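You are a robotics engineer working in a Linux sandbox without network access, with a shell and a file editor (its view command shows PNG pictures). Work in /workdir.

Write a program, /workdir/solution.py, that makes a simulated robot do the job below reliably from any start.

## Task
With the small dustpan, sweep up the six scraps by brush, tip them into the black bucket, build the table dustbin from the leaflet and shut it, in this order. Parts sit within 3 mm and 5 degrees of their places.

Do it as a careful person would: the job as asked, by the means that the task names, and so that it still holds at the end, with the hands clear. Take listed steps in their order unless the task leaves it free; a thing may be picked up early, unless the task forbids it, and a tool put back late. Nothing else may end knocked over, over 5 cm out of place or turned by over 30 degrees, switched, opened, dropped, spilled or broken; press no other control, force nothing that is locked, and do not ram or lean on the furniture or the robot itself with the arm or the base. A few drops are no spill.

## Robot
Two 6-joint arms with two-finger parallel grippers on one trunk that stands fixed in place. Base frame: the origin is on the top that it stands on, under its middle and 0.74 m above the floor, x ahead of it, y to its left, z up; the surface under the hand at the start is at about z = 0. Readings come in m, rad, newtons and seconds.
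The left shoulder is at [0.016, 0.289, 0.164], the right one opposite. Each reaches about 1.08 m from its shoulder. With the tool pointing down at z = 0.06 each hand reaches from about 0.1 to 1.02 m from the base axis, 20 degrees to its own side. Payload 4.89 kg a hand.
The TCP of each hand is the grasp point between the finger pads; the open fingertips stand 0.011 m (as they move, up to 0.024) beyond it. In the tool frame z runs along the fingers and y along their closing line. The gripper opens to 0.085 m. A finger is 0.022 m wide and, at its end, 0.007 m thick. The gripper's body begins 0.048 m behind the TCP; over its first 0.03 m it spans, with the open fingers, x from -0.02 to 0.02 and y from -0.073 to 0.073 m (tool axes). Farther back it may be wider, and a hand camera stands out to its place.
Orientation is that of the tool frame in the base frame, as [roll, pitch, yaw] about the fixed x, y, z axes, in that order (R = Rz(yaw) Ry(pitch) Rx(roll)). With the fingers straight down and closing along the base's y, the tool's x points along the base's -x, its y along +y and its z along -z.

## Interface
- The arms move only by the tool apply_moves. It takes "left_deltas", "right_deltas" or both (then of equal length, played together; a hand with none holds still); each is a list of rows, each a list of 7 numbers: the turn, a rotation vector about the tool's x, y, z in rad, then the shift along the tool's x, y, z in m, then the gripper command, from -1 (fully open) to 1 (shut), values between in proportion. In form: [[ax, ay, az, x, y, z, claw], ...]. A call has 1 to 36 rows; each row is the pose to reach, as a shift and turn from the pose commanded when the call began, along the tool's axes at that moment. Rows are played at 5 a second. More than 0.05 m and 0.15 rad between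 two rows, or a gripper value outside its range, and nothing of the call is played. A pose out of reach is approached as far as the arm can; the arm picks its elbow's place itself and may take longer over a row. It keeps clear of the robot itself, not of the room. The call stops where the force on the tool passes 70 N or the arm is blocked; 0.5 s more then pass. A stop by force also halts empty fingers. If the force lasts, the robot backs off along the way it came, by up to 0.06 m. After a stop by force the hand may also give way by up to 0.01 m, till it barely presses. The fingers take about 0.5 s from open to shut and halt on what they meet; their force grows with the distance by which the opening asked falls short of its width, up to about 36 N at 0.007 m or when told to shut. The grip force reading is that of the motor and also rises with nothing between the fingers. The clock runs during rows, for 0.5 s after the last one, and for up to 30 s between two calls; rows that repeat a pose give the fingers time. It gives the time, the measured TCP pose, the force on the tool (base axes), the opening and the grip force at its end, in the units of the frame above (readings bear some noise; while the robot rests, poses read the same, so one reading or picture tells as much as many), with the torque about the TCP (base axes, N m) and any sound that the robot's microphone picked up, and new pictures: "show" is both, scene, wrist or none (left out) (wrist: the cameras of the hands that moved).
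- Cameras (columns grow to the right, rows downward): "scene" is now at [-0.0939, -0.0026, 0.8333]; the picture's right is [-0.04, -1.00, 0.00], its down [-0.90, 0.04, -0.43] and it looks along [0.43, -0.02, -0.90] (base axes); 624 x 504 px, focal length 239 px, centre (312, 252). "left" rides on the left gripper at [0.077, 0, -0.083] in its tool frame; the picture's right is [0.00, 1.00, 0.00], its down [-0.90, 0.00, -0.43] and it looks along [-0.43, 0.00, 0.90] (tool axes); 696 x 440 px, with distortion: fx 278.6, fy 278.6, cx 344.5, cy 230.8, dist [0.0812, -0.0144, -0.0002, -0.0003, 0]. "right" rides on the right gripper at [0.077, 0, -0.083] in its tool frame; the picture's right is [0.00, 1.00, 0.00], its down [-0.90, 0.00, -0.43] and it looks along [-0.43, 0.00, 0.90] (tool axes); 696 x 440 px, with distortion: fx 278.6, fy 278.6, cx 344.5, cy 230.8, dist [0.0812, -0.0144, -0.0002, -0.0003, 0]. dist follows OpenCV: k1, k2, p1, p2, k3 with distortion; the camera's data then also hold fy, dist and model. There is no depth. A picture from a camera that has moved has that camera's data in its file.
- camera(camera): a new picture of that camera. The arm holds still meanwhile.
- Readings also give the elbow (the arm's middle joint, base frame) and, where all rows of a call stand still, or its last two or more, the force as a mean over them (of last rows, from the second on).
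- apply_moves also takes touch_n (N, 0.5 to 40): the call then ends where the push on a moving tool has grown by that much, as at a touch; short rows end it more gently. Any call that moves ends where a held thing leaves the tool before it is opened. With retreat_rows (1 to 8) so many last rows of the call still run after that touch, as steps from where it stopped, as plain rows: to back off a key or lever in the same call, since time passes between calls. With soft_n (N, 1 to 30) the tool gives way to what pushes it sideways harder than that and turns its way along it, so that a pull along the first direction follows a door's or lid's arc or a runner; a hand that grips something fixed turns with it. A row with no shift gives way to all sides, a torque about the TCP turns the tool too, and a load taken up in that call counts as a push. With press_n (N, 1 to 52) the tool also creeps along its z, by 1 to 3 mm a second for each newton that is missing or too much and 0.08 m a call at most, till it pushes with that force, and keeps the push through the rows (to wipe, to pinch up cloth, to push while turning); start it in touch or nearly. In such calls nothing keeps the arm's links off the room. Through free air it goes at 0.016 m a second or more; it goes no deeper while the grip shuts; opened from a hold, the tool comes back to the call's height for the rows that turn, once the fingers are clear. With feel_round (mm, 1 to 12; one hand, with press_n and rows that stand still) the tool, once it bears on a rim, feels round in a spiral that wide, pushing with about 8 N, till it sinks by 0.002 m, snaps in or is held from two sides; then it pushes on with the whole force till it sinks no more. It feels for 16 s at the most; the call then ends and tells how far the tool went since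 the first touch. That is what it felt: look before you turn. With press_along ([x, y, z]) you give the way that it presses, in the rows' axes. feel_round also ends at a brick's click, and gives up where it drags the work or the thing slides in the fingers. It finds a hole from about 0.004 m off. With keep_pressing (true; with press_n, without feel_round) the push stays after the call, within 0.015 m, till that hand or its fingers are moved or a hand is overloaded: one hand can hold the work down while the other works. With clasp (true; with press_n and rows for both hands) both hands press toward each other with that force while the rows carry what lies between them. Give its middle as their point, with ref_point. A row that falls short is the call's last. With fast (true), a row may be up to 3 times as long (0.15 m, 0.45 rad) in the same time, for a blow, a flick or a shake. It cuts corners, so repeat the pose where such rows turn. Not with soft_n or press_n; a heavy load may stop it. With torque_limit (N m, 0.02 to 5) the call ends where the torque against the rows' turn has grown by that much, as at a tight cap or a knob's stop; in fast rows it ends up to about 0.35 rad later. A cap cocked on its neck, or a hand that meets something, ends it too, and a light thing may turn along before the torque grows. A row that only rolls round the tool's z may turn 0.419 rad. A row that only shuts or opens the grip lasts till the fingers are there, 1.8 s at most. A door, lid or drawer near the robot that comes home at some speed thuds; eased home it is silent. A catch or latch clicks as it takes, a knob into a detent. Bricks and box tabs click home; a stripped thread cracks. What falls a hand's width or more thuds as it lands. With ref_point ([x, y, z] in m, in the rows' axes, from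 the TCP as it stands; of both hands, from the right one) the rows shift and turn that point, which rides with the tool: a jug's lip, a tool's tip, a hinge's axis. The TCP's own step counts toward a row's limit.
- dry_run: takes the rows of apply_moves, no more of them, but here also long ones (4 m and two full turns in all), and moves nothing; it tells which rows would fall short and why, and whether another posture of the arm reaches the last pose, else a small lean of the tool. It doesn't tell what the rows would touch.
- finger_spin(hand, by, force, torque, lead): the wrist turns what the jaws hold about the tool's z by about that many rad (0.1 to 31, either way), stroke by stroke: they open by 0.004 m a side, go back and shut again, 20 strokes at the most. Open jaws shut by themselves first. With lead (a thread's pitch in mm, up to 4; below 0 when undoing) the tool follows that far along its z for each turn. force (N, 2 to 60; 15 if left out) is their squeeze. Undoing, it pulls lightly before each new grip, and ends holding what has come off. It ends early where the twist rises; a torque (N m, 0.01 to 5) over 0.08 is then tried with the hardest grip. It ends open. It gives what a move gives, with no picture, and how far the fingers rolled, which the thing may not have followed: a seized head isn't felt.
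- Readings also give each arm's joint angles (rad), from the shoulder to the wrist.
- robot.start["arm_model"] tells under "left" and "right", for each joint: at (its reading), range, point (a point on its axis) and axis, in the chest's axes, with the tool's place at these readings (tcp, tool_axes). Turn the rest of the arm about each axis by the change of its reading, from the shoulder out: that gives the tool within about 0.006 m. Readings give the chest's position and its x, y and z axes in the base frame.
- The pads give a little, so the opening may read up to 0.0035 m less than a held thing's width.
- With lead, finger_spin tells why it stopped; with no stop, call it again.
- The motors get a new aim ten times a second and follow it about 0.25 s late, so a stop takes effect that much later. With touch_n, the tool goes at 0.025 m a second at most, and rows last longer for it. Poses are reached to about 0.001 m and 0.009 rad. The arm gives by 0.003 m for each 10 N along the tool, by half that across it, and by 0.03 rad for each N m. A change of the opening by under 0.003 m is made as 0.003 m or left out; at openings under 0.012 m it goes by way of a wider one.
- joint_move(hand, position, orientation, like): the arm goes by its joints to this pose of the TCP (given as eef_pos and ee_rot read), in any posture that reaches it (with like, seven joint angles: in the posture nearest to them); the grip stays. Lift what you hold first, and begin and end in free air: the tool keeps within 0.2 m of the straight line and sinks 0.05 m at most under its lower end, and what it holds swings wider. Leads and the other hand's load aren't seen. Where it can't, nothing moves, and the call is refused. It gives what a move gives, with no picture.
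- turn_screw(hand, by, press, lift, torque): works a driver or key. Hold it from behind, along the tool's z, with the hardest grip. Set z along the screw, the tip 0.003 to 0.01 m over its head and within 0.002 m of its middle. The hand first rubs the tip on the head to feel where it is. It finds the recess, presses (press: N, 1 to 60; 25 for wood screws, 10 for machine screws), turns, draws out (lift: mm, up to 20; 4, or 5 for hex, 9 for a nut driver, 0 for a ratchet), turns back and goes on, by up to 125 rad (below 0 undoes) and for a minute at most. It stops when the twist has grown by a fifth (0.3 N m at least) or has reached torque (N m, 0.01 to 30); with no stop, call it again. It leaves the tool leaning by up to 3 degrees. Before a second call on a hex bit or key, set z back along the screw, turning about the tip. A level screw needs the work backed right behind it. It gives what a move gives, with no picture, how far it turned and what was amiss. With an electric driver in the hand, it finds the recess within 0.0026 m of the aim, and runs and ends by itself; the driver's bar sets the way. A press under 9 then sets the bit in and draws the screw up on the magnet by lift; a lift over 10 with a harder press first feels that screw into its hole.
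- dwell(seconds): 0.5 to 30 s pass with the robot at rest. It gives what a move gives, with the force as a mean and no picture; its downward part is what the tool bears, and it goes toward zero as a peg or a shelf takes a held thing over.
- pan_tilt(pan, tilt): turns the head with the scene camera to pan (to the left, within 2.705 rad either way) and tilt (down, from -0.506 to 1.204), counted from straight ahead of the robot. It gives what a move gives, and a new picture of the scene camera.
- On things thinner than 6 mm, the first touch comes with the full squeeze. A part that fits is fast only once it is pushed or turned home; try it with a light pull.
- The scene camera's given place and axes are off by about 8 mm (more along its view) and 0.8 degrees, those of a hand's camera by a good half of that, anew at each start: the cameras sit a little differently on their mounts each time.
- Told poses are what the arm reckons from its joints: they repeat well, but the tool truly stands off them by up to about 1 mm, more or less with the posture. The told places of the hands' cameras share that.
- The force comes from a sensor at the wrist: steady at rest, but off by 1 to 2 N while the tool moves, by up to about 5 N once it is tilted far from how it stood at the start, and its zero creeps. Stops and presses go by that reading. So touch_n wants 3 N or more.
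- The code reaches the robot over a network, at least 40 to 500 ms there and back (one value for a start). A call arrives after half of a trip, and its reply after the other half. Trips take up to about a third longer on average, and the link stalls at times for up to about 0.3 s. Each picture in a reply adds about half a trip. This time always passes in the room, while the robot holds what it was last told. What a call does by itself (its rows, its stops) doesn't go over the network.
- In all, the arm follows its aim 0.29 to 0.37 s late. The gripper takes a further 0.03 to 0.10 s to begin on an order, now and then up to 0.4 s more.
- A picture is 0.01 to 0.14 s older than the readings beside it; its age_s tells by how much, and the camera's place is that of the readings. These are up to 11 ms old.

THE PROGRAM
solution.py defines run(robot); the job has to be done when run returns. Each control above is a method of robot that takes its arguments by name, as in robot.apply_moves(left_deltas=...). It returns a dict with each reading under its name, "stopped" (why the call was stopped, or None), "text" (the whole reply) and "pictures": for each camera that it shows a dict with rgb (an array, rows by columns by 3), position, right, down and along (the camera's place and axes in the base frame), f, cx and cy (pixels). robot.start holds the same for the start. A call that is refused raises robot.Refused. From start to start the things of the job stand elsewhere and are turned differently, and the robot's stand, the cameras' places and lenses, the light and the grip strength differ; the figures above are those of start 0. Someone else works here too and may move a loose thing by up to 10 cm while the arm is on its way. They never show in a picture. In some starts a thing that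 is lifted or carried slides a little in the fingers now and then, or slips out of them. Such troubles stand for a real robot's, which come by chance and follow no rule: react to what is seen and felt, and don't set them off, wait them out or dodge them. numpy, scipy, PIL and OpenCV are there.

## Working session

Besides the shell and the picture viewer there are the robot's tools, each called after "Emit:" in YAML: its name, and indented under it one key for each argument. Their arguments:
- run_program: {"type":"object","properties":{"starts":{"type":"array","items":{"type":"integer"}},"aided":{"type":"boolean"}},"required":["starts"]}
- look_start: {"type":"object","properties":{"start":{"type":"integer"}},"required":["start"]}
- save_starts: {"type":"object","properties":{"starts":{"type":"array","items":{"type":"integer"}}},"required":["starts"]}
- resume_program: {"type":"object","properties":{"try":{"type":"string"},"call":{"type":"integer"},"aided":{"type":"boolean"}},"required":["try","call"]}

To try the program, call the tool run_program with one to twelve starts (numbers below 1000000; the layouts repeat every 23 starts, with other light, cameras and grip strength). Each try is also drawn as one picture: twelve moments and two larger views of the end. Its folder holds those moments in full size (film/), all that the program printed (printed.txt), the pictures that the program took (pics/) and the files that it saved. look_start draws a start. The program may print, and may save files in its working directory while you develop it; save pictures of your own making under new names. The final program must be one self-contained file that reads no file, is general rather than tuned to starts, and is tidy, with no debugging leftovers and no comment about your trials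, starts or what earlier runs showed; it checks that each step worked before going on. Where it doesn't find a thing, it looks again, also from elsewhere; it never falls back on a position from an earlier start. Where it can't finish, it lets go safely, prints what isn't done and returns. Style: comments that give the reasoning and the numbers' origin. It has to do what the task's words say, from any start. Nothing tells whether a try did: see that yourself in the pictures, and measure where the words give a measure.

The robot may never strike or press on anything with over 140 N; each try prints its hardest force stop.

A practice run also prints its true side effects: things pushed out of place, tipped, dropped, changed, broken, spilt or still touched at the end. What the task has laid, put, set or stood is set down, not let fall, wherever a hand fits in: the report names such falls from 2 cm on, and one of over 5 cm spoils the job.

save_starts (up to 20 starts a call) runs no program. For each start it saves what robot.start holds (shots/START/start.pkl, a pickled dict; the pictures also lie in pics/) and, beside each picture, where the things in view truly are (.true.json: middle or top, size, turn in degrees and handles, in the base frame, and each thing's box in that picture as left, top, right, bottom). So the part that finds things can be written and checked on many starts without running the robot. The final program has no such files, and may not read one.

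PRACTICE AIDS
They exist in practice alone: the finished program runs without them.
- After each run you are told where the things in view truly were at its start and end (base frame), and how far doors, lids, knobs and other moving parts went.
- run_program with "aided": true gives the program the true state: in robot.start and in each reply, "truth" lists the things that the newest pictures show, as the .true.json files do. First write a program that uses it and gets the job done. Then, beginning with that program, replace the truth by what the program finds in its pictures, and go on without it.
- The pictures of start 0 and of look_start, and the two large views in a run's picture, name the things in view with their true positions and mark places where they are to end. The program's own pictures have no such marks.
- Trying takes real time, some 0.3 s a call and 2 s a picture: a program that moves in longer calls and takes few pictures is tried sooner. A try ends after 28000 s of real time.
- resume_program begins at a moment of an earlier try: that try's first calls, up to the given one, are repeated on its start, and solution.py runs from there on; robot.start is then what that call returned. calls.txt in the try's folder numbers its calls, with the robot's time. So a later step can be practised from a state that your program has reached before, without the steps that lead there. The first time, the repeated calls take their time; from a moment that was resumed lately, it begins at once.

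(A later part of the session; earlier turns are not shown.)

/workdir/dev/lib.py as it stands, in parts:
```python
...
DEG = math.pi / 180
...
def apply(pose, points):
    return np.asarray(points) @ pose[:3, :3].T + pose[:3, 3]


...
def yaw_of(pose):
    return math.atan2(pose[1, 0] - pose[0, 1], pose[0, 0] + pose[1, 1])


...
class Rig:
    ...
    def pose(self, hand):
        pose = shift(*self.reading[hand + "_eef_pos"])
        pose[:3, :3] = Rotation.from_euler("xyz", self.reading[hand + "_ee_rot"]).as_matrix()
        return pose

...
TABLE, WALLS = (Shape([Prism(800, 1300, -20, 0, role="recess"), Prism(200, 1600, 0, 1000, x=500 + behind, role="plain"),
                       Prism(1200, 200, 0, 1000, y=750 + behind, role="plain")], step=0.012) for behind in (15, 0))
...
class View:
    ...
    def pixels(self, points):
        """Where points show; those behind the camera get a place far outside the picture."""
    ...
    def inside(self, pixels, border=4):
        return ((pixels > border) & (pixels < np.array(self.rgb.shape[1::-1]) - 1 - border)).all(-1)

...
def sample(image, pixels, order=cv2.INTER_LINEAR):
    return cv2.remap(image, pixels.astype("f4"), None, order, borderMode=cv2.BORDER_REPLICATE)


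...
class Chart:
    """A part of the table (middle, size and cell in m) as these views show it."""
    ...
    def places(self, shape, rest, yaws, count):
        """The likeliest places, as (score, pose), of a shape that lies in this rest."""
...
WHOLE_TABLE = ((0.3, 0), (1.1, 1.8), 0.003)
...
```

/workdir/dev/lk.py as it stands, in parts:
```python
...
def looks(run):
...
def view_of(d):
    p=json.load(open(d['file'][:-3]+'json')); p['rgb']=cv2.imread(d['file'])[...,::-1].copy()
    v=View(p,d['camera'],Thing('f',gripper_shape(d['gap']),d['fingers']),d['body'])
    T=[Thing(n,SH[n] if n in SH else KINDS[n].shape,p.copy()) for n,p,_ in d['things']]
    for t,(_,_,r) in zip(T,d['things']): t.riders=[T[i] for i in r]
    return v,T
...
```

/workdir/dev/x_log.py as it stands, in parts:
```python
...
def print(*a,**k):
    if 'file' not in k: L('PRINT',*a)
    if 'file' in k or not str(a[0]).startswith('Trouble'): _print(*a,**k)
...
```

```bash
cd /workdir; cat src/60_mover.py src/90_run.py
```

```text
# ---------------------------------------------------------------------------------------
# Finding the way.
# ---------------------------------------------------------------------------------------

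# Room that is kept free. A hand at work moves slowly and has just looked; under way it lags
# and cuts corners. The robot itself refuses to bring a hand within 35 mm of its own links.
WORK, TRANSIT, OWN_ROOM, ARMS_APART = 0.0012, 0.012, 0.038, 0.035
# The arm's balls are rough and need more; least so the last six, which lie on the tool's axis.
ARM_ROOM = np.repeat([0.011, 0.006], [ARM_BALLS.stop - ARM_BALLS.start - 6, 6])
WAITING = {"right": shift(0.42, -0.40, 0.38) @ DOWN, "left": shift(0.45, 0.27, 0.38) @ DOWN}
MARKS = np.array([(0, 0, 0), (0.077, 0, -0.083), (0, 0, -HAND_LENGTH)])      # the TCP, the camera and the wrist


def lean_of(poses):
    """How far a tool leans from straight down."""
    return np.arccos(np.clip(-poses[..., 2, 2], -1, 1))


class Mover(Rig):
    """Moves the arms clear of the things, of the robot and of each other."""

    def __init__(self, robot):
        super().__init__(robot)
        self.things = []
        self.barred = {hand: np.zeros((0, *MARKS.shape)) for hand in HANDS}      # the marks of poses that the robot refused
        self.trail = collections.deque(maxlen=6)      # the last paths, each with the hand that went along it

    def others(self, *things):
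        """All things but these and their riders."""
        group = [member for thing in things if thing for member in thing.group()]
        return [thing for thing in self.things if thing not in group]

    def load_points(self, hand):
        return apply(inverse(self.pose(hand)), self.load[hand].points()) if self.load[hand] else NO_LOAD

    def balls(self, hand, poses=None):
        """The figure of an arm with its present opening and load; by default, as it stands."""
        return figure(hand, self.pose(hand)[None] if poses is None else poses, self.gap(hand), self.load_points(hand))

    def slack(self, hand, poses, gaps, things, spare, load=NO_LOAD, other_arm=None):
        """By how much each tool pose (rows) keeps more than the room due, for each ball of the
        robot and each other limit (columns). The other arm counts by the balls given, or else
        by its fixed column."""
        balls = figure(hand, poses, gaps, load)
        arm, hands, loads = balls[:, ARM_BALLS], balls[:, HAND_BALLS], balls[:, LOAD_BALLS]
        if other_arm is None:
            other_arm = self.balls(OTHER[hand])[0, COLUMN]

        def room(some, within):
            return np.minimum(distance_to(things, some[..., :3], within), some[..., 2]) - some[..., 3]

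        # A small load is not carried over a deep thing, from which it could not be got out again.
        small = len(load) and norm(np.ptp(load, axis=0)) < 0.125
        mouths = [thing.room(loads[..., :3]).min(1) - spare / 2 for thing in things if small and thing.name in ("bucket", "shell")]
        # The balls round the gripper's body and links are rougher than those of the pads, and a load may sag.
        rough = np.minimum(HAND[:, 5] - HAND[:, 5].min(), 0.003)
        return np.column_stack([
            room(arm, 0.095) - ARM_ROOM - spare, room(hands, 0.06) - spare - rough, room(loads, 0.03) - 1.7 * spare,
            0.1 * joints(hand, poses)[1], *mouths,
            ball_gaps(hands, balls[:, LOWER_ARM]) - OWN_ROOM, ball_gaps(hands, balls[:, FOREARM_BALLS]) - 0.015,
            ball_gaps(balls[:, WRIST_BALLS], balls[:, LOWER_ARM]) - 0.02, ball_gaps(loads, balls[:, :WRIST_BALLS.start]) - 0.015,
            ball_gaps(balls[:, ARM_BALLS.start:], MAST) - 0.018, ball_gaps(balls[:, FOREARM_BALLS.stop:LOAD_BALLS.start], TRUNK),
            self.off_barred(hand, poses), ball_gaps(balls[:, ARM_BALLS.start:], other_arm) - ARMS_APART])

    def off_barred(self, hand, poses):
        return norm(carried(poses, MARKS)[:, None] - self.barred[hand]).max(2).min(1, initial=1.0) - 0.05

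    def route(self, hand, start, goal, gap, things, load=NO_LOAD, other_arm=None, low=False):
        """Legs that lead from start to goal, or None. The hand rises no higher than it must, so that
        a thing which slips out does not fall far; to stay low it may also go round what is tall."""
        def check(poses):
            return self.slack(hand, poses, gap, things, TRANSIT, load, other_arm)

        ends = np.stack([start, goal])
        tight = check(ends)
        if self.slack(hand, ends[1:], gap, things, 0, load, other_arm).min() < -0.002:
            return None

        def free(poses):
            # Where an end is in a tight spot, the room is won back as the hand gets away from it.
            away = [0.1 * norm(poses[:, :2, 3] - end[:2, 3]) + 0.01 * norm(rotvec(inverse(end) @ poses)) for end in ends]
            due = np.minimum(np.minimum(tight[0] + away[0][:, None], tight[1] + away[1][:, None]), 0) - 0.0007
            return (check(poses) >= due).all()

        def swung(a, b):
            for winding in (0, 1, -1):
                poses = swing(hand, a, b, winding)
                if joints(hand, poses)[1].min() > min(joints(hand, ends)[1].min(), 0) - 0.02 and free(poses[::4]) and free(poses):
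                    return poses
            return None

        if apart(start, goal)[0] < 0.05 and apart(start, goal)[1] < 0.3 and free(line(start, goal, 0.008)):
            return [line(start, goal)]
        tops = [[start], [goal]]
        for height in np.arange(min(start[2, 3], goal[2, 3]), 0.48, 0.03):
            for top in tops:
                if top[-1][2, 3] < height < top[-1][2, 3] + 0.031 and free(line(top[-1], raised(top[-1], height), 0.01)):
                    top.append(raised(top[-1], height))
            a, b = tops[0][-1], tops[1][-1]
            if height < max(a[2, 3], b[2, 3]) + 1e-6 and (across := swung(a, b)) is not None:
                return [line(start, a), across, line(b, goal)]
            if low and 0.045 < height - ends[:, 2, 3].max() < 0.075 and (legs := self.detour(hand, tops, check, swung, (height - 0.03, height))):
                return legs
        return self.detour(hand, tops, check, swung, (0.2, 0.5))

    def detour(self, hand, tops, check, swung, heights):
        """Legs by way of a third pose, drawn at random between two heights; tops are the poses above
        the start and the goal that can be reached straight up."""
        start, goal = tops[0][0], tops[1][0]
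        vias = np.array([shift(*RANDOM.uniform((0.1, -0.65, heights[0]), (0.65, 0.65, heights[1])) - end[:3, 3]) @ end for end in (start, goal) * 150])
        vias[:, :3, :3] = Rotation.from_rotvec(RANDOM.uniform(-2, 2, (len(vias), 1)) * UP).as_matrix() @ vias[:, :3, :3]
        vias = vias[joints(hand, vias)[1] > 0.1]
        vias = vias[check(vias).min(1) > 0]
        vias = vias[np.argsort(norm(vias[:, :3, 3] - start[:3, 3]) + norm(vias[:, :3, 3] - goal[:3, 3]))]
        # The shortest ways are much alike, so ever fewer are tried as they get longer.
        for via in vias[np.unique((np.linspace(0, 1, 40, endpoint=False) ** 2 * len(vias)).astype(int))] if len(vias) else ():
            a, b = ([pose for pose in top if pose[2, 3] <= via[2, 3] or pose is top[0]][-1] for top in tops)
            if (there := swung(a, via)) is not None and (back := swung(via, b)) is not None:
                return [line(start, a), there, back, line(b, goal)]
        return None

    def parkings(self, hand, busy):
        """Eight distinct poses, the nearest first, in which this arm is clear of the things and of these balls."""
        here, side = self.pose(hand), MIRROR[hand]
        poses = [raised(here, height) for height in (0.25, 0.35)]
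        for bearing, reach, height in itertools.product(np.arange(-140, 70, 20) * DEG, (0.3, 0.42, 0.55), (0.25, 0.38, 0.5)):
            place = (SHOULDER * (1, 1, 0) + (reach * math.cos(bearing), reach * math.sin(bearing), height)) * side
            if self.load[hand]:
                poses += [shift(*place) @ turn(z=yaw) @ shift(*-here[:3, 3]) @ here for yaw in (-1, 0, 1)]
            else:
                poses.append(shift(*place) @ turn(z=bearing * side[1]) @ DOWN)
        poses = np.array(poses)
        poses = poses[joints(hand, poses)[1] > 0]
        poses = poses[self.slack(hand, poses, self.gap(hand), self.others(self.load[hand]), TRANSIT, self.load_points(hand),
                                 self.balls(OTHER[hand])[0]).min(1) > 0]
        gaps = np.array([ball_gaps(balls, busy) for balls in self.balls(hand, poses)[:, ARM_BALLS.start:]])
        # An arm that waits on its own side is least likely to be in the way again.
        cost = 0.5 * norm(poses[:, :3, 3] - here[:3, 3]) + norm(poses[:, :3, 3] - WAITING[hand][:3, 3]) - 3 * np.minimum(gaps, 0.15)
        found = []
        for i in np.argsort(cost):
            if gaps[i] > ARMS_APART and len(found) < 8 and all(norm(carried(poses[i] - pose[None], MARKS)).max() > 0.09 for pose in found):
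                found.append(poses[i])
        return found

    def in_the_way(self, hand, busy):
        return ball_gaps(self.balls(hand)[0, ARM_BALLS.start:], busy) < ARMS_APART

    def my_route(self, hand, goal, other_arm=None):
        load = self.load[hand]
        return self.route(hand, self.pose(hand), goal, self.gap(hand), self.others(load), self.load_points(hand), other_arm, bool(load))

    def run_legs(self, hand, legs, then=()):
        """Runs the legs and returns True, unless the robot would refuse one of their poses or of
        those that come then. Such a pose is barred from later plans."""
        if sum(map(len, [*legs, then])) > 1 and (pose := self.refused(hand, np.array([*np.concatenate(legs), *then]))) is not None:
            self.barred[hand] = np.concatenate([self.barred[hand], carried(pose[None], MARKS)])
            return False
        if sum(map(len, legs)) > 1:
            self.trail.append((hand, np.concatenate([self.pose(hand)[None], *legs])))
        for leg in legs:
            if max(apart(self.pose(hand), leg[-1])) > 0.002 or len(leg) > 1:
                self.follow(hand, leg, 0.6 if self.load[hand] else 1.0)
        return True

    def make_way(self, hand, busy):
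        """Legs that take this arm out of the space of these balls: each way that there is."""
        if not self.in_the_way(hand, busy):
            yield [self.pose(hand)[None]]
        for pose in self.parkings(hand, busy):
            if legs := self.my_route(hand, pose, self.balls(OTHER[hand])[0]):
                yield legs

    def withdraw(self, hand):
        """Takes an arm to its own side. Where the arms hem each other in, they first go back the ways they came."""
        middle = np.array([(x, 0.1 * MIRROR[hand][1], z, 0.2) for x in (0.1, 0.3, 0.5) for z in (0, 0.25, 0.5)], "f4")
        while not (legs := next(self.make_way(hand, middle), [])) and self.trail:
            last, path = self.trail.pop()
            path = np.concatenate([line(self.pose(last), path[-1]), path[::-1]])
            if all(self.slack(last, poses, self.gap(last), self.others(self.load[last]), spare, self.load_points(last),
                              self.balls(OTHER[last])[0]).min() > -0.003 for poses, spare in ((path, 0), (path[-1:], TRANSIT))):
                self.follow(last, path, 0.6)
        self.run_legs(hand, legs)

    def plan(self, hand, goal, work, later):
        """Legs on which the other arm makes way, and legs for this hand to its goal; or None. Best is if the
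        other arm is clear of the shortest route and of this hand's later poses, and not only of the work."""
        other = OTHER[hand]
        if legs := self.my_route(hand, goal):
            for path in [[*legs, later]] * bool(len(later)) + [legs]:
                for aside in self.make_way(other, np.concatenate([work, thinned(self.balls(hand, np.concatenate(path)))])):
                    return aside, legs
            for aside in self.make_way(other, work):
                if legs := self.my_route(hand, goal, self.balls(other, aside[-1][-1:])[0]):
                    return aside, legs
        return None

    def travel(self, hand, goal, then=(), later=(), sight=np.zeros((0, 4), "f4"), other_stays=False):
        """Takes a hand to a pose. The other arm first makes way, also for the poses that this
        hand takes then and for the balls round a line of sight, unless it is to stay."""
        ahead = np.array([goal, *then])
        for attempt in range(4):
            if self.off_barred(hand, ahead).min() < 0:
                break
            if other_stays:
                plan = [], self.my_route(hand, goal, self.balls(OTHER[hand])[0])
            else:
                work = np.concatenate([thinned(self.balls(hand, ahead)), sight])
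                plan = self.plan(hand, goal, work, later)
                if not plan and self.my_route(hand, goal):
                    self.withdraw(hand)
                    plan = self.plan(hand, goal, work, later)
            if not plan or not plan[1]:
                if not self.load[hand] or attempt >= 2:      # detours are drawn at random, and worth more tries with a load
                    break
            elif self.run_legs(OTHER[hand], plan[0]) and self.run_legs(hand, plan[1], then):
                return
        raise NoWay(f"the {hand} hand finds no way to {goal[:3, 3].round(2)}")


def thinned(balls):
    """One list of the balls of several figures, with one ball left of all that nearly coincide."""
    balls = balls[:, ARM_BALLS.start:].reshape(-1, 4)
    balls = balls[np.argsort(-balls[:, 3], kind="stable")]
    return balls[np.unique(np.rint(balls[:, :3] / 0.02), axis=0, return_index=True)[1]] + np.float32((0, 0, 0, 0.008))


def steps_of(job):
    return {"find the things": job.survey,
            "sweep the scraps into the bucket": job.sweep,
            "lay the plinth": lambda: job.persist(lambda _: job.lay_plinth()),
            "lay the rolls in": job.lay_rolls,
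            "lay the pod in": job.lay_pod,
            "click the shell on": job.fit_shell,
            "hang the bucket in": job.hang_bucket,
            "lay the hoop on": job.lay_hoop,
            "click the collar on": job.fit_collar,
            **{f"click the {name} on": functools.partial(job.fit_clip, name) for name in TENONS},
            "shut the lid": lambda: job.persist(job.shut_lid, 3),
            "put the tools back": job.tidy_up}


def run(robot):
    job = Builder(robot)
    steps = steps_of(job)
    try:
        for what, step in list(steps.items()):
            job.persist(lambda _: step(), 2)
            del steps[what]
    except Exception as trouble:      # whatever it was, the hands have to let go safely
        print(f"Stopped: {trouble}. Not done: {'; '.join(steps)}.")
    job.stand_clear()
```

```bash
cd /workdir; cat dev/r.sh; cat dev/lk.py; grep -n "scrap\|PRINT\|====" runs/058_start27/log.txt | tail -40 | cut -c1-220; ls runs/058_start27 | head -50
```

```text
r () { W=${4:-150} ./lg ${RUN:-$(ls runs | tail -1 | cut -c1-3)}_start$1 | awk -F'[][ ]+' -v a=$2 -v b=$3 '$2>=a && $2<=b' | grep -v "RAISE\|\] lose\|\] find" | sed 's/^\[ *\([0-9]*\) *[0-9]*\]/\1/' | uniq; echo; }
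import sys,glob,json,pickle; sys.path.insert(0,'/workdir/dev')
from lib import *
SH={'unseen':SCRAP,'leaflet':LEAFLET,'table':WALLS,'lid':LID,'scrap':SCRAP}
TN={'bin plinth':'plinth','bin shell':'shell','black bucket':'bucket','liner hoop':'hoop','lid collar':'collar','small dustpan':'pan','hand brush':'brush','small bag roll':'roll','charcoal pod':'pod','brush comb':'comb','brush hook':'hook','label clip':'label'}
def looks(run):
    run=sorted(glob.glob("/workdir/runs/%s*"%run))[0 if "start" in run else -1]; out=[]
    with open(run+'/looks.pkl','rb') as f:
        while True:
            try: out.append(pickle.load(f))
            except EOFError: break
    F=[f for f in sorted(glob.glob(run+'/pics/*.png'),key=lambda f:int(f.split('/')[-1].split('_')[0])) if not f.split('/')[-1].startswith('000')]
    for d,f in zip(out[::-1],F[::-1]): d['file']=f
    if glob.glob(run+'/snap1.pkl'):
        e=pickle.load(open(run+'/snap1.pkl','rb'))['mount_error']
        for d in out:
            if d['things'][0][0]=='unseen': d['camera']=d['camera']@e[d['hand']]
    return {d['pic']:d for d in out}
def view_of(d):
    p=json.load(open(d['file'][:-3]+'json')); p['rgb']=cv2.imread(d['file'])[...,::-1].copy()
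    v=View(p,d['camera'],Thing('f',gripper_shape(d['gap']),d['fingers']),d['body'])
    T=[Thing(n,SH[n] if n in SH else KINDS[n].shape,p.copy()) for n,p,_ in d['things']]
    for t,(_,_,r) in zip(T,d['things']): t.riders=[T[i] for i in r]
    return v,T
def true_mid(d,t):
    c=[x for x in d['truth'] if TN.get(x['name'])==t.name]
    return min(c,key=lambda x:norm(np.array(x['centre'])-t.middle())) if c else None
def draw(v,things,centre,half=110,zoom=3,gamma=0.6,others=()):
    im=cv2.resize((255*(v.rgb[...,::-1]/255.)**gamma).astype('u1'),None,fx=zoom,fy=zoom,interpolation=cv2.INTER_CUBIC)
    for t,c in things:
        pts,_=v.edges([t],[x for x,_ in things if x.name!=t.name]+[o for o in others if o.name!='table'])
        for u in (v.pixels(pts)+0.5)*zoom-0.5: cv2.circle(im,tuple(np.rint(u).astype(int)),1,c,-1)
    u=(v.pixels(centre)*zoom).astype(int); H=half*zoom; im=cv2.copyMakeBorder(im,H,H,H,H,cv2.BORDER_CONSTANT)
    return im[u[1]:u[1]+2*H,u[0]:u[0]+2*H]
1:[   0     0] ==== 0 find the things (real 0s)
16:[  73   144] scraps pic 15 [(180, -319), (226, -367), (166, -393), (282, -339), (286, -409), (220, -423)]
17:[  73   144] ==== 1 sweep the scraps into the bucket (real 314s)
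62:[ 170   339]  scraps pic 37 [(5, -49), (-41, -105), (53, -178), (21, -113), (83, -117), (-12, -161)]
68:[ 204   413]  scraps pic 41 [(53, -179), (84, -118)]
73:[ 238   483]  scraps pic 45 [(83, -105)]
78:[ 273   556]  scraps pic 49 []
85:[ 340   659] scraps pic 62 []
86:[ 352   674] scraps pic 65 [(665, -503), (665, -679), (665, -633), (665, -647), (665, -735), (665, -457)]
88:[ 352   674]  RAISE NoWay there is no place from which to sweep the scraps up in set_up
89:[ 352   674] PRINT Trouble: there is no place from which to sweep the scraps up.
91:[ 352   674]  RAISE NoWay there is no place from which to sweep the scraps up in set_up
92:[ 352   674] PRINT Trouble: there is no place from which to sweep the scraps up.
94:[ 352   674]  RAISE NoWay there is no place from which to sweep the scraps up in set_up
95:[ 352   674] PRINT Trouble: there is no place from which to sweep the scraps up.
96:[ 352   674] PRINT Trouble: there is no place from which to sweep the scraps up.
98:[ 352   674]  RAISE NoWay there is no place from which to sweep the scraps up in set_up
99:[ 352   674] PRINT Trouble: there is no place from which to sweep the scraps up.
101:[ 352   674]  RAISE NoWay there is no place from which to sweep the scraps up in set_up
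102:[ 352   674] PRINT Trouble: there is no place from which to sweep the scraps up.
104:[ 352   674]  RAISE NoWay there is no place from which to sweep the scraps up in set_up
105:[ 352   674] PRINT Trouble: there is no place from which to sweep the scraps up.
106:[ 352   674] PRINT Trouble: there is no place from which to sweep the scraps up.
107:[ 352   674] PRINT Stopped: there is no place from which to sweep the scraps up
at352_set_up.pkl
calls.txt
film
film.png
log.txt
looks.pkl
pics
printed.txt
snap1.pkl
solution.py
```

```bash
cd /workdir/dev; export OMP_NUM_THREADS=1; cat > /tmp/a.py <<'E'
import sys; sys.path.insert(0,'/workdir/dev')
from lk import *
L=looks('058_start27')
ims=[]
for k in (63,64,65):
    d=L[k]; v,T=view_of(d)
    im=v.rgb[...,::-1].copy()
    for p in [(665, -503), (665, -679), (665, -633), (665, -647), (665, -735), (665, -457)]:
        u=v.pixels(np.array([p[0]/1e3,p[1]/1e3,0.006])); cv2.circle(im,tuple(np.rint(u).astype(int)),6,(0,0,255),1)
    ims.append(im)
    print([ (t.name,t.pose[:3,3].round(3),round(yaw_of(t.pose)/DEG,1)) for t in T if t.name=='table'])
print([(x['name'],x['centre'],x.get('size')) for x in L[65]['truth']])
cv2.imwrite('/workdir/pics/t.png',np.vstack([np.hstack(ims[:2]),np.hstack([ims[2],ims[2]*0])]))
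E
python3 /tmp/a.py
```

```text
[('table', array([ 0.291, -0.12 ,  0.   ]), 0.0)]
[('table', array([ 0.291, -0.12 ,  0.   ]), 0.0)]
[('table', array([ 0.291, -0.12 ,  0.   ]), 0.0)]
[('small dustpan', [0.107, -0.206, 0.02], [0.11, 0.171, 0.04]), ('black bucket', [0.202, 0.244, 0.057], [0.118, 0.098, 0.114]), ('bin plinth', [0.47, -0.6, 0.011], [0.13, 0.11, 0.022]), ('small bag roll', [0.41, -0.307, 0.013], [0.025, 0.06, 0.025]), ('small bag roll', [0.309, -0.225, 0.013], [0.025, 0.06, 0.025]), ('charcoal pod', [0.367, -0.498, 0.012], [0.028, 0.028, 0.024]), ('liner hoop', [0.393, -0.023, 0.006], [0.128, 0.108, 0.012]), ('bin shell', [0.149, 0.048, 0.069], [0.137, 0.117, 0.138]), ('lid collar', [0.458, 0.222, 0.018], [0.186, 0.145, 0.036]), ('brush comb', [0.309, -0.549, 0.011], [0.029, 0.03, 0.022]), ('label clip', [0.294, -0.096, 0.009], [0.042, 0.018, 0.022]), ('table bin lid', [0.429, 0.285, 0.085], None), ('hand brush', [0.389, -0.445, 0.042], [0.085, 0.034, 0.024]), ('bristles', [0.391, -0.436, 0.015], None), ('leaflet', [0.565, -0.158, 0.133], [0.42, 0.193, 0.265])]
```

View /workdir/pics/t.png

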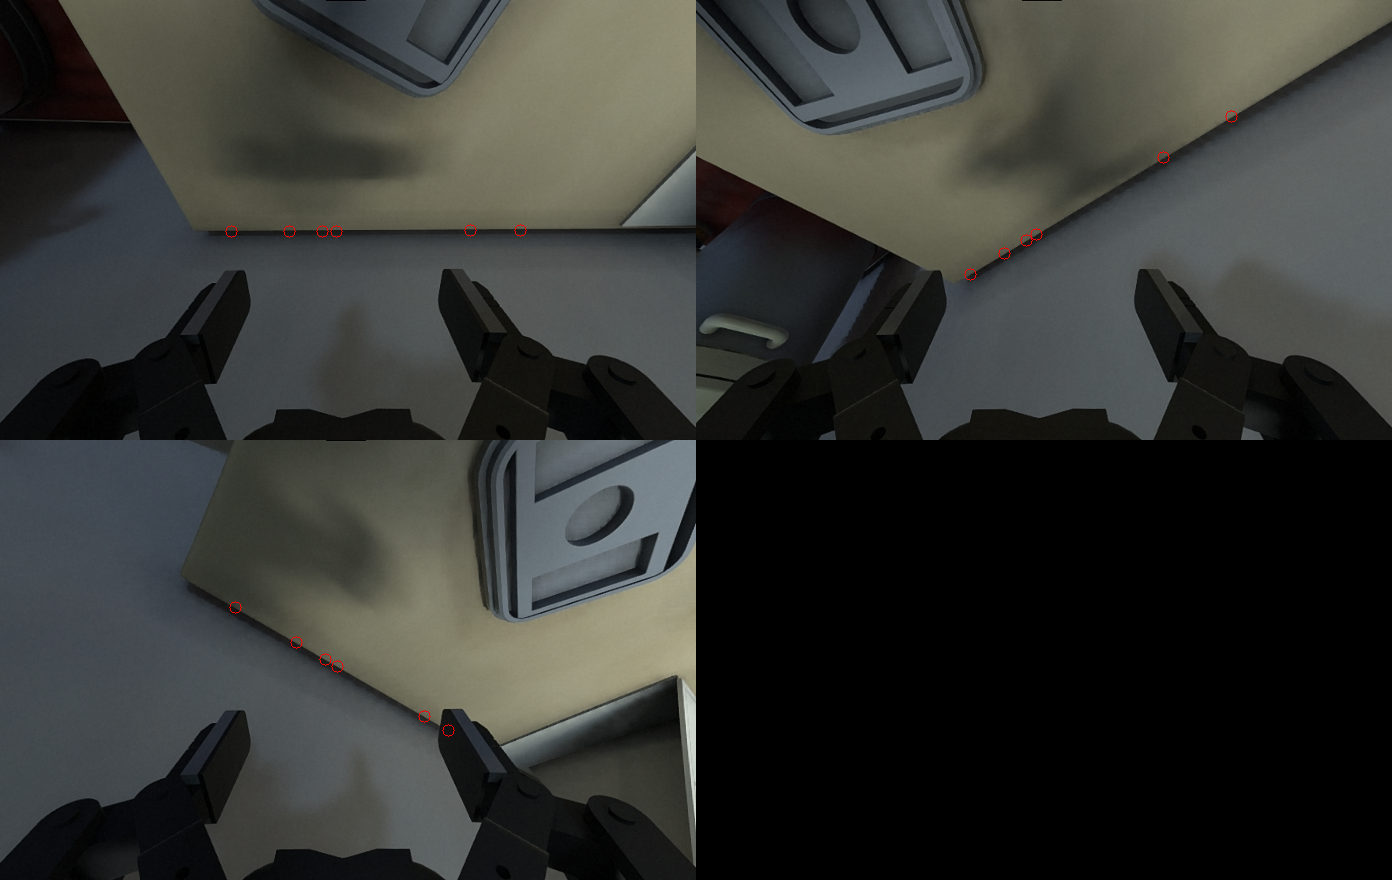

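```bash
cd /workdir/dev; export OMP_NUM_THREADS=1; cat > /tmp/a.py <<'E'
import sys; sys.path.insert(0,'/workdir/dev')
from lk import *
for n in range(24,36):
    L=looks('058_start%d'%n)
    d=L[max(k for k in L if k<20)]
    print(n,[ (nm,p[:2,3].round(3),round(yaw_of(p)/DEG,1)) for nm,p,_ in d['things'] if nm in('table','leaflet')], [x['centre'] for k in L if k<13 for x in L[k]['truth'] if x['name']=='leaflet'][:1])
L=looks('058_start27')
V=[view_of(L[k])[0] for k in sorted(L)[:12]]
c=Chart(V,*WHOLE_TABLE)
tot=0;cnt=1e-6
for v in V:
    px=v.pixels(c.grid); ok=v.inside(px)&(sample(v.free,px,cv2.INTER_NEAREST)>0)
    tot=tot+sample(v.rgb.astype('f4'),px)*ok[...,None]; cnt=cnt+ok[...,None]
im=(255*(tot/cnt/255)**0.6).astype('u1')[...,::-1].copy()
P=c.places(TABLE,np.eye(4),np.arange(-6,6.1,.5)*DEG,5)
for s,p in P: print(s,p[:2,3],yaw_of(p)/DEG)
im=cv2.resize(im,None,fx=2,fy=2)
for q in apply(P[0][1],TABLE.points):
    if abs(q[2])<0.001:
        u=(q-c.grid[0,0])[1::-1]/c.cell*2; cv2.circle(im,tuple(np.rint(u).astype(int)),1,(0,0,255),-1)
cv2.imwrite('/workdir/pics/t.png',im[::-1,::-1])
E
python3 /tmp/a.py
```

```text
24 [('table', array([0.324, 0.078]), 0.0), ('leaflet', array([0.612, 0.051]), 0.0)] [[0.609, 0.049, 0.133]]
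25 [('table', array([0.321, 0.027]), 0.0), ('leaflet', array([0.609, 0.021]), 0.0)] [[0.614, 0.018, 0.133]]
26 [('table', array([0.321, 0.027]), 0.0), ('leaflet', array([0.609, 0.024]), 0.0)] [[0.614, 0.018, 0.133]]
27 [('table', array([ 0.291, -0.12 ]), 0.0), ('leaflet', array([ 0.567, -0.162]), 1.0)] [[0.565, -0.158, 0.133]]
28 [('table', array([0.321, 0.129]), 0.0), ('leaflet', array([0.612, 0.123]), -1.0)] [[0.614, 0.118, 0.133]]
29 [('table', array([0.324, 0.126]), 0.0), ('leaflet', array([0.621, 0.105]), 3.0)] [[0.618, 0.111, 0.133]]
30 [('table', array([ 0.321, -0.072]), 0.0), ('leaflet', array([ 0.606, -0.069]), 0.0)] [[0.61, -0.063, 0.133]]
31 [('table', array([ 0.309, -0.024]), 1.0), ('leaflet', array([ 0.615, -0.03 ]), -1.0)] [[0.612, -0.026, 0.133]]
32 [('table', array([ 0.321, -0.069]), 0.0), ('leaflet', array([ 0.615, -0.09 ]), 0.0)] [[0.614, -0.082, 0.133]]
33 [('table', array([ 0.321, -0.072]), 0.0), ('leaflet', array([ 0.618, -0.105]), 0.0)] [[0.616, -0.097, 0.133]]
34 [('table', array([0.321, 0.027]), 0.0), ('leaflet', array([0.609, 0.045]), -3.0)] [[0.613, 0.043, 0.133]]
35 [('table', array([ 0.321, -0.021]), 0.0), ('leaflet', array([ 0.621, -0.033]), -2.0)] [[0.62, -0.031, 0.133]]
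0.25133878 [ 0.28799999 -0.12      ] 0.0
0.19953534 [-0.054 -0.12 ] 0.0
0.1638484 [ 0.294      -0.61799997] 0.0
0.14627388 [ 0.072 -0.12 ] 0.0
0.14190465 [ 0.58499998 -0.12      ] 0.0
```

View /workdir/pics/t.png

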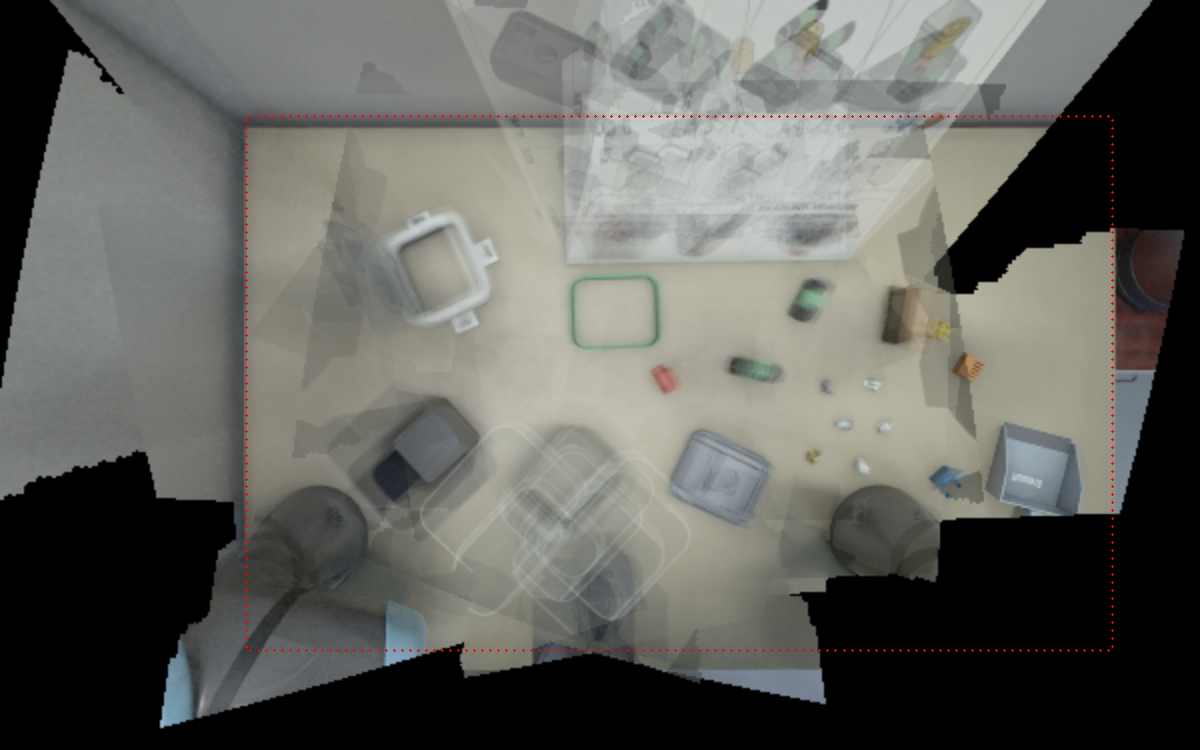

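```bash
cd /workdir; sed -n 1,273p src/50_sight.py
```

```text
# ---------------------------------------------------------------------------------------
# Things and pictures.
# ---------------------------------------------------------------------------------------

class Thing:
    """A shape at a pose. Riders are the things that move with it."""

    def __init__(self, name, shape, pose=None):
        self.name, self.shape, self.pose = name, shape, pose
        self.riders = []
        self.loose = name in KINDS      # it lies about and may be moved, by the robot or by someone else

    def group(self):
        return [self] + [thing for rider in self.riders for thing in rider.group()]

    def move(self, motion):
        for thing in self.group():
            thing.pose = motion @ thing.pose

    def put(self, pose):
        if self.pose is None:
            self.pose = np.eye(4)
        self.move(pose @ inverse(self.pose))

    def middle(self):
        return apply(self.pose, self.shape.middle)

    def lowest(self):
        return apply(self.pose, self.shape.skin)[:, 2].min()

    def twin(self, pose=None):
        """A copy without riders, which stays where it is put."""
        return Thing(self.name, self.shape, (self.pose if pose is None else pose).copy())

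    def points(self):
        """Points about 10 mm apart all over the thing and its riders."""
        points = np.concatenate([apply(thing.pose, thing.shape.skin) for thing in self.group()])
        own = apply(inverse(self.pose), points)
        return points[np.unique(np.rint(own / 0.008), axis=0, return_index=True)[1]]

    def distance(self, points):
        return self.shape.distance(apply(inverse(self.pose), points))

    def room(self, points):
        """How far points lie, seen from above, from the box round the thing."""
        corners = apply(self.pose, self.shape.skin)[:, :2] @ turn(z=yaw_of(self.pose))[:2, :2]
        middle, half = (corners.max(0) + corners.min(0)) / 2, np.ptp(corners, axis=0) / 2
        return outside(*np.moveaxis(np.abs(points[..., :2] @ turn(z=yaw_of(self.pose))[:2, :2] - middle) - half, -1, 0))


def distance_to(things, points, within):
    """Distance of points (..., xyz) from the nearest thing, exact up to the given distance."""
    flat_points = points.reshape(-1, 3)
    least = np.full(len(flat_points), within, "f4")
    for thing in things:
        local = (flat_points - thing.pose[:3, 3]) @ thing.pose[:3, :3]
        near = np.flatnonzero(((local > thing.shape.low - within) & (local < thing.shape.high + within)).all(1))
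        if len(near):
            least[near] = np.minimum(least[near], thing.shape.distance(local[near]))
    return least.reshape(points.shape[:-1])


def clearance(thing, others):
    """How far a thing is from the table or from the nearest other thing."""
    return min(thing.lowest(), distance_to(others, thing.points(), 0.05).min())


def settle(thing, others):
    """Lowers a thing straight down until it touches something."""
    while (gap := clearance(thing, others)) > 0.002:
        thing.move(shift(z=-gap))


def hidden(points, eye, things):
    """Which of the points the things hide from an eye; found by stepping along the rays."""
    length = norm(eye - points)
    rays = (eye - points) / length[:, None]
    result = np.zeros(len(points), bool)
    for thing in things:
        along = dot(thing.middle() - points, rays)
        chord = np.sqrt(np.maximum(thing.shape.radius ** 2 - dot(thing.middle() - points, thing.middle() - points) + along ** 2, 0))
        at, end = np.maximum(along - chord, 1.2 * MM), np.minimum(along + chord, length)
        start, way = apply(inverse(thing.pose), points), rays @ thing.pose[:3, :3]
        for count in range(30):
            live = np.flatnonzero((at < end) & ~result)
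            if not len(live):
                break
            gap = thing.shape.distance(start[live] + at[live, None] * way[live])
            result[live] = gap < -0.05 * MM
            at[live] += np.maximum(gap, min(0.6 + 0.3 * count, 2.5) * MM)
    return result


def shaded(points, eye, balls):
    """Which of the points the balls (x, y, z, radius) hide from an eye."""
    length, centres = norm(points - eye)[:, None], balls[:, :3] - eye
    along = (points - eye) @ centres.T / length
    return ((dot(centres, centres) - along ** 2 < balls[:, 3] ** 2) & (along > 0) & (along < length)).any(1)


class View:
    """A picture with its camera (x right, y down, z along), the fingers in front of it and the
    balls (x, y, z, radius) round the rest of the robot."""

    def __init__(self, picture, camera, fingers, body):
        self.rgb, self.camera, self.fingers, self.body = picture["rgb"], camera, [fingers], body
        self.lens = np.array([[picture["f"], 0, picture["cx"]], [0, picture.get("fy", picture["f"]), picture["cy"]], [0, 0, 1]])
        self.bend = np.array(picture.get("dist", [0.0] * 5), float)
        self.unclaimed = np.ones(self.rgb.shape[:2], "u1")

    def besides(self, things):
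        """The same view without the edges that these things account for."""
        view, (points, tangents) = copy.copy(self), self.edges(things, [])
        strokes = self.pixels(points[:, None] + 0.003 * tangents[:, None] * [[-1], [1]])
        view.unclaimed = cv2.polylines(np.ones_like(self.unclaimed), list(np.rint(strokes).astype("i4")), False, 0, 3)
        return view

    def tones(self):
        """Brightness and two colour axes as logarithms, so that shade changes only the first."""
        red, green, blue = cv2.split(np.log(cv2.GaussianBlur(self.rgb.astype("f4"), (0, 0), 0.7) + 12))
        return cv2.merge([(red + 2 * green + blue) / 4, red - green, (red + green) / 2 - blue])

    def free(self):
        """The pixels that the fingers leave free, with 8 px to spare."""
        coarse = np.stack(np.meshgrid(*(np.arange(2, size, 4) for size in self.rgb.shape[1::-1])), -1)
        far = apply(self.camera, 0.25 * self.rays(coarse))
        covered = hidden(far, self.camera[:3, 3], self.fingers).reshape(coarse.shape[:2]).astype("u1")
        return 1 - cv2.resize(cv2.dilate(covered, np.ones((5, 5))), self.rgb.shape[1::-1])

    def bare(self):
        """The free pixels that show no other part of the robot either."""
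        coarse = np.stack(np.meshgrid(*(np.arange(2, size, 4) for size in self.rgb.shape[1::-1])), -1)
        covered = shaded(apply(self.camera, self.rays(coarse)), self.camera[:3, 3], self.body + (0, 0, 0, 0.012))
        return self.free * (1 - cv2.resize(covered.reshape(coarse.shape[:2]).astype("u1"), self.rgb.shape[1::-1]))

    def table_tint(self):
        """Most of what lies before the robot at table height is bare table."""
        pixels = self.pixels(np.mgrid[0:0.6:0.01, -0.62:0.62:0.01, 0:1].T.reshape(-1, 3))
        columns, rows = pixels[self.inside(pixels)].astype(int).T
        return np.median(self.tones[rows, columns, 1:][self.bare[rows, columns] > 0], 0)

    def pixels(self, points):
        """Where points show; those behind the camera get a place far outside the picture."""
        x, y, z = np.moveaxis((points - self.camera[:3, 3]) @ self.camera[:3, :3], -1, 0)
        x, y = x / np.maximum(z, 1e-4), y / np.maximum(z, 1e-4)
        k1, k2, p1, p2 = self.bend[:4]
        r2 = np.minimum(x * x + y * y, 3)
        gain = 1 + k1 * r2 + k2 * r2 * r2
        bent = np.stack([x * gain + 2 * p1 * x * y + p2 * (r2 + 2 * x * x), y * gain + p1 * (r2 + 2 * y * y) + 2 * p2 * x * y], -1)
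        return np.where(z[..., None] > 0.01, bent * np.diag(self.lens)[:2] + self.lens[:2, 2], -1e4)

    def inside(self, pixels, border=4):
        return ((pixels > border) & (pixels < np.array(self.rgb.shape[1::-1]) - 1 - border)).all(-1)

    def rays(self, pixels):
        """Unit directions, in the camera's frame, through these pixels."""
        plane = cv2.undistortPoints(np.asarray(pixels, float).reshape(-1, 1, 2), self.lens, self.bend)[:, 0]
        rays = np.column_stack([plane, np.ones(len(plane))])
        return rays / norm(rays)[:, None]

    def edges(self, group, others):
        """The points and directions of the group's edges that this view can see."""
        eye, points, tangents = self.camera[:3, 3], [], []
        for thing in group:
            point, normal = apply(thing.pose, thing.shape.points), thing.shape.normals @ thing.pose[:3, :3].T
            tangent = thing.shape.tangents @ thing.pose[:3, :3].T
            across = np.cross(tangent, eye - point)
            # A rounded corner makes an edge only where the ray grazes it (its lines are 8 degrees apart).
            keep = np.abs(dot(normal, eye - point)) < math.sin(4 * DEG) * norm(across)
            keep &= self.inside(self.pixels(point)) & (norm(across) > 0.25 * norm(eye - point))
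            points.append(point[keep])
            tangents.append(tangent[keep])
        points, tangents = np.concatenate(points), np.concatenate(tangents)
        seen = ~hidden(points, eye, group + [thing for thing in others if thing not in group] + self.fingers)
        seen &= ~shaded(points, eye, self.body) & (self.unclaimed[tuple(np.rint(self.pixels(points)).astype(int).T[::-1])] > 0)
        return points[seen], tangents[seen]


def sample(image, pixels, order=cv2.INTER_LINEAR):
    return cv2.remap(image, pixels.astype("f4"), None, order, borderMode=cv2.BORDER_REPLICATE)


PROFILE_STEP = 0.5    # pixels between the samples across an edge
FAINT_EDGE = 0.025    # the change of tone a pixel that counts half: some four times the grain


def edge_profiles(view, points, tangents, frame, reach):
    """For each edge point: the picture's edges across it, as weighted peaks, and how many
    pixels the point goes across its edge with each of the frame's six motions."""
    pixels = view.pixels(points)
    along = view.pixels(points + 1e-4 * tangents) - pixels
    along /= norm(along)[:, None] + 1e-12
    across = along[:, ::-1] * [1, -1]
    slope = np.stack([dot(view.pixels(points + 1e-4 * axis) - pixels, across) / 1e-4 for axis in frame[:3, :3].T], 1)
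    levers = np.hstack([slope, np.cross(apply(inverse(frame), points), slope)])
    offsets = np.arange(-reach - 2, reach + 3) * PROFILE_STEP
    spots = pixels[:, None] + offsets[:, None] * across[:, None]
    tones = sum(sample(view.tones, spots + side * along[:, None], cv2.INTER_CUBIC) for side in (-1.2, 0, 1.2)) / 3
    change = norm(tones[:, 2:] - tones[:, :-2])
    before, here, after = change[:, :-2], change[:, 1:-1], change[:, 2:]
    weights = np.where((here > before) & (here >= after), here ** 2 / (here ** 2 + FAINT_EDGE ** 2), 0)
    places = offsets[2:-2] + PROFILE_STEP * np.clip((after - before) / (2 * (2 * here - before - after) + 1e-9), -0.5, 0.5)
    return weights, places, levers


def best_motion(weights, places, levers, doubt, search):
    """The motion, in units of doubt, that lays the most edge points on edges of the picture:
    first by drawing many and narrowing down on the best, then by least squares."""
    levers, reach, rows = levers * doubt, weights.shape[1] // 2, np.arange(len(weights))
    motion, scatter = np.zeros(6), np.eye(6)
    for _ in range(6 if search else 0):
        blur = np.clip(0.3 * np.sqrt(np.mean(dot(levers @ scatter, levers @ scatter))), 0.6, 3.0)
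        bell = -0.5 * (np.arange(-int(4 * blur), int(4 * blur) + 1)[None] * PROFILE_STEP / blur) ** 2
        worth = np.exp(ndimage.grey_dilation(np.log(weights + 1e-3), structure=bell, mode="nearest"))
        worth -= worth.mean(1, keepdims=True)
        worth[:, [0, -1]] = 0
        drawn = motion + RANDOM.standard_normal((400, 6)) @ scatter.T
        drawn[0] = motion
        some = rows[::1 + len(rows) // 500]
        column = np.clip(np.rint(drawn @ levers[some].T / PROFILE_STEP).astype(int) + reach, 0, 2 * reach)
        order = np.argsort(0.003 * dot(drawn, drawn) - worth[some, column].mean(1))
        motion, elite = drawn[order[0]], drawn[order[:30]] - drawn[order[0]]
        scatter = np.linalg.cholesky(elite.T @ elite / len(elite) + 1e-6 * np.eye(6))
    for blur in (1.0, 0.8, 0.7, 0.6, 0.6):
        misses = places - (levers @ motion)[:, None]
        support = weights * np.exp(-0.5 * (misses / blur) ** 2)
        nearest = support.argmax(1)
        weight, miss = support[rows, nearest], misses[rows, nearest]
        # Neighbouring points err alike, so that ten of them count as one reading good to 0.5 px.
        normal = 0.4 * levers.T @ (weight[:, None] * levers) + np.eye(6)
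        motion = motion + np.linalg.solve(normal, 0.4 * levers.T @ (weight * miss) - motion)
    return motion * doubt, weight


def traced(thing, view, others):
    """The edges of a thing that a picture confirms, moved to where it shows them, in the thing's frame."""
    points, tangents = view.edges(thing.group(), others)
    if not len(points):
        return points, tangents
    weights, places, levers = edge_profiles(view, points, tangents, np.eye(4), 8)
    support, slope = weights * np.exp(-0.5 * (places / 1.5) ** 2), levers[:, :3]
    points = points + slope * (places[np.arange(len(points)), support.argmax(1)] / dot(slope, slope))[:, None]
    confirmed = support.max(1) > 0.4
    return apply(inverse(thing.pose), points[confirmed]), tangents[confirmed] @ thing.pose[:3, :3]


def fit(thing, views, others, doubt, frame=None, rounds=3, trace=None):
    """Moves a thing, with its riders, to where its edges (or its traced ones) lie on those of the
    pictures. The doubt tells how far off it may be along and about the frame's axes (upright at its
    middle, if none is given). Returns the share of its visible edges that were met, and their count."""
    frame = shift(*thing.middle()) if frame is None else frame
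    doubt, share, count = np.array(doubt, float), 0.0, 0
    for number in range(rounds):
        seen = [(view, apply(thing.pose, trace[0]), trace[1] @ thing.pose[:3, :3].T) if trace else
                (view, *view.edges(thing.group(), others)) for view in views]
        seen = [entry for entry in seen if len(entry[1]) > 5]
        if not seen:
            return 0.0, 0
        nearest = min(norm(view.camera[:3, 3] - points).min() for view, points, _ in seen)
        swing_px = 280 / nearest * (doubt[:3].max() + thing.shape.radius * doubt[3:].max())
        reach = int(np.clip(2 * swing_px, 4, 40) / PROFILE_STEP)
        found = [edge_profiles(view, points, tangents, frame, reach) for view, points, tangents in seen]
        motion, weight = best_motion(*(np.concatenate(part) for part in zip(*found)), doubt, search=number < 2)
        thing.move(frame @ nudge(motion) @ inverse(frame))
        frame = frame @ nudge(motion)
        doubt, share, count = doubt * 0.4, weight.mean(), len(weight)
    return share, count
```

```bash
cd /workdir/dev; export OMP_NUM_THREADS=1; ls -d ../runs/05[0-8]_* | sed 's/.*runs.//' | tr '\n' ' '; cat > /tmp/a.py <<'E'
import sys; sys.path.insert(0,'/workdir/dev')
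from lk import *
import lib,os
seen=set()
for r in sorted(glob.glob('/workdir/runs/05*_start*'))[::-1]:
    n=int(r.split('start')[-1])
    if n in seen or not os.path.exists(r+'/snap1.pkl'): continue
    try: L=looks(r.split('/')[-1])
    except Exception as e: continue
    if len(L)<12 or L[sorted(L)[0]]['things'][0][0]!='unseen': continue
    seen.add(n)
    V=[view_of(L[k])[0] for k in sorted(L)[:12]]
    out=[]
    for f in (0.025,0.08,0.2):
        lib.FAINT_EDGE=f
        c=Chart(V,*WHOLE_TABLE)
        P=c.places(TABLE,np.eye(4),np.arange(-3,3.1,.5)*DEG,2)
        out.append('%.3f %.3f %.1f (%.2f)'%(*P[0][1][:2,3],yaw_of(P[0][1])/DEG,P[1][0]/P[0][0]))
    print(n,n%23,' | '.join(out),flush=True)
E
timeout 550 python3 /tmp/a.py
```

```text
050_start0 051_start0 052_start0 053_start0 054_start0 055_start0 055_start1 055_start10 055_start11 055_start2 055_start3 055_start4 055_start5 055_start6 055_start7 055_start8 055_start9 056_start12 056_start13 056_start14 056_start16 056_start17 056_start18 056_start19 056_start20 057_start12 057_start13 057_start14 057_start15 057_start16 057_start17 057_start18 057_start19 057_start20 057_start21 057_start22 057_start23 058_start24 058_start25 058_start26 058_start27 058_start28 058_start29 058_start30 058_start31 058_start32 058_start33 058_start34 058_start35 35 12 0.321 -0.021 0.0 (0.80) | 0.321 -0.021 0.0 (0.82) | 0.321 -0.021 0.0 (0.83)
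34 11 0.321 0.027 0.0 (0.81) | 0.321 0.027 0.0 (0.80) | 0.321 0.027 0.0 (0.79)
33 10 0.321 -0.072 0.0 (0.77) | 0.321 -0.072 0.0 (0.78) | 0.321 -0.072 0.0 (0.76)
32 9 0.321 -0.069 0.0 (0.83) | 0.321 -0.069 0.0 (0.78) | 0.321 -0.072 0.0 (0.77)
31 8 0.309 -0.024 0.5 (0.84) | 0.321 -0.021 0.0 (0.81) | 0.321 -0.021 0.0 (0.76)
30 7 0.321 -0.072 0.0 (0.77) | 0.321 -0.072 0.0 (0.81) | 0.321 -0.072 0.0 (0.81)
29 6 0.324 0.126 0.0 (0.75) | 0.324 0.126 0.0 (0.77) | 0.324 0.126 0.0 (0.77)
28 5 0.321 0.129 0.0 (0.82) | 0.321 0.129 0.0 (0.80) | 0.321 0.129 0.0 (0.83)
27 4 0.288 -0.120 0.0 (0.79) | 0.273 -0.120 0.0 (0.83) | 0.273 -0.120 0.0 (0.81)
26 3 0.321 0.027 0.0 (0.84) | 0.321 0.027 0.0 (0.85) | 0.321 0.027 0.0 (0.85)
25 2 0.321 0.027 0.0 (0.80) | 0.321 0.027 0.0 (0.78) | 0.321 0.027 0.0 (0.79)
24 1 0.324 0.078 0.0 (0.70) | 0.324 0.078 0.0 (0.74) | 0.324 0.078 0.0 (0.76)
23 0 0.321 0.027 0.0 (0.85) | 0.321 0.027 0.0 (0.87) | 0.321 0.027 0.0 (0.86)
22 22 0.324 0.129 0.0 (0.76) | 0.321 0.129 0.0 (0.78) | 0.321 0.126 0.0 (0.79)
21 21 0.321 0.027 0.0 (0.78) | 0.321 0.027 0.0 (0.81) | 0.321 0.027 0.0 (0.83)
20 20 0.321 -0.072 0.0 (0.92) | 0.321 -0.072 0.0 (0.91) | 0.321 -0.072 0.0 (0.87)
19 19 0.321 0.027 0.0 (0.87) | 0.321 0.030 0.0 (0.90) | 0.321 0.030 0.0 (0.87)
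18 18 0.321 0.078 0.0 (0.75) | 0.321 0.078 0.0 (0.76) | 0.321 0.078 0.0 (0.75)
17 17 0.321 0.126 0.0 (0.88) | 0.321 0.126 0.0 (0.82) | 0.321 0.126 0.0 (0.82)
16 16 0.321 -0.072 0.0 (0.83) | 0.321 -0.072 0.0 (0.77) | 0.321 -0.072 0.0 (0.75)
15 15 0.321 0.078 0.0 (0.90) | 0.321 0.078 0.0 (0.83) | 0.321 0.078 0.0 (0.74)
14 14 0.321 0.027 0.0 (0.75) | 0.321 0.030 0.0 (0.78) | 0.321 0.030 0.0 (0.79)
13 13 0.321 0.126 0.0 (0.76) | 0.321 0.126 0.0 (0.74) | 0.321 0.126 0.0 (0.73)
12 12 0.321 -0.021 0.0 (0.81) | 0.321 -0.021 0.0 (0.81) | 0.321 -0.021 0.0 (0.80)
9 9 0.321 -0.072 0.0 (0.76) | 0.321 -0.072 0.0 (0.80) | 0.321 -0.072 0.0 (0.79)
8 8 0.312 -0.021 0.5 (0.84) | 0.321 -0.021 0.0 (0.77) | 0.321 -0.021 0.0 (0.76)
7 7 0.321 -0.072 0.0 (0.78) | 0.324 -0.069 0.0 (0.80) | 0.324 -0.069 0.0 (0.80)
6 6 0.321 0.126 0.0 (0.72) | 0.321 0.126 0.0 (0.73) | 0.321 0.126 0.0 (0.74)
5 5 0.318 0.129 0.0 (0.78) | 0.318 0.129 0.0 (0.74) | 0.318 0.129 0.0 (0.75)
4 4 0.291 -0.123 0.0 (0.80) | 0.273 -0.123 0.0 (0.83) | 0.273 -0.123 0.0 (0.79)
3 3 0.324 0.030 0.0 (0.94) | 0.324 0.030 0.0 (0.95) | 0.324 0.033 0.0 (0.96)
2 2 0.321 0.027 0.0 (0.76) | 0.321 0.027 0.0 (0.79) | 0.321 0.027 0.0 (0.81)
11 11 0.324 0.027 0.0 (0.79) | 0.324 0.027 0.0 (0.80) | 0.324 0.030 0.0 (0.80)
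10 10 0.312 -0.072 -0.5 (0.75) | 0.321 -0.072 0.0 (0.77) | 0.321 -0.072 0.0 (0.76)
1 1 0.321 0.075 0.0 (0.70) | 0.321 0.078 0.0 (0.74) | 0.321 0.075 0.0 (0.75)
0 0 0.321 0.027 0.0 (0.86) | 0.321 0.027 0.0 (0.88) | 0.321 0.027 0.0 (0.87)
```

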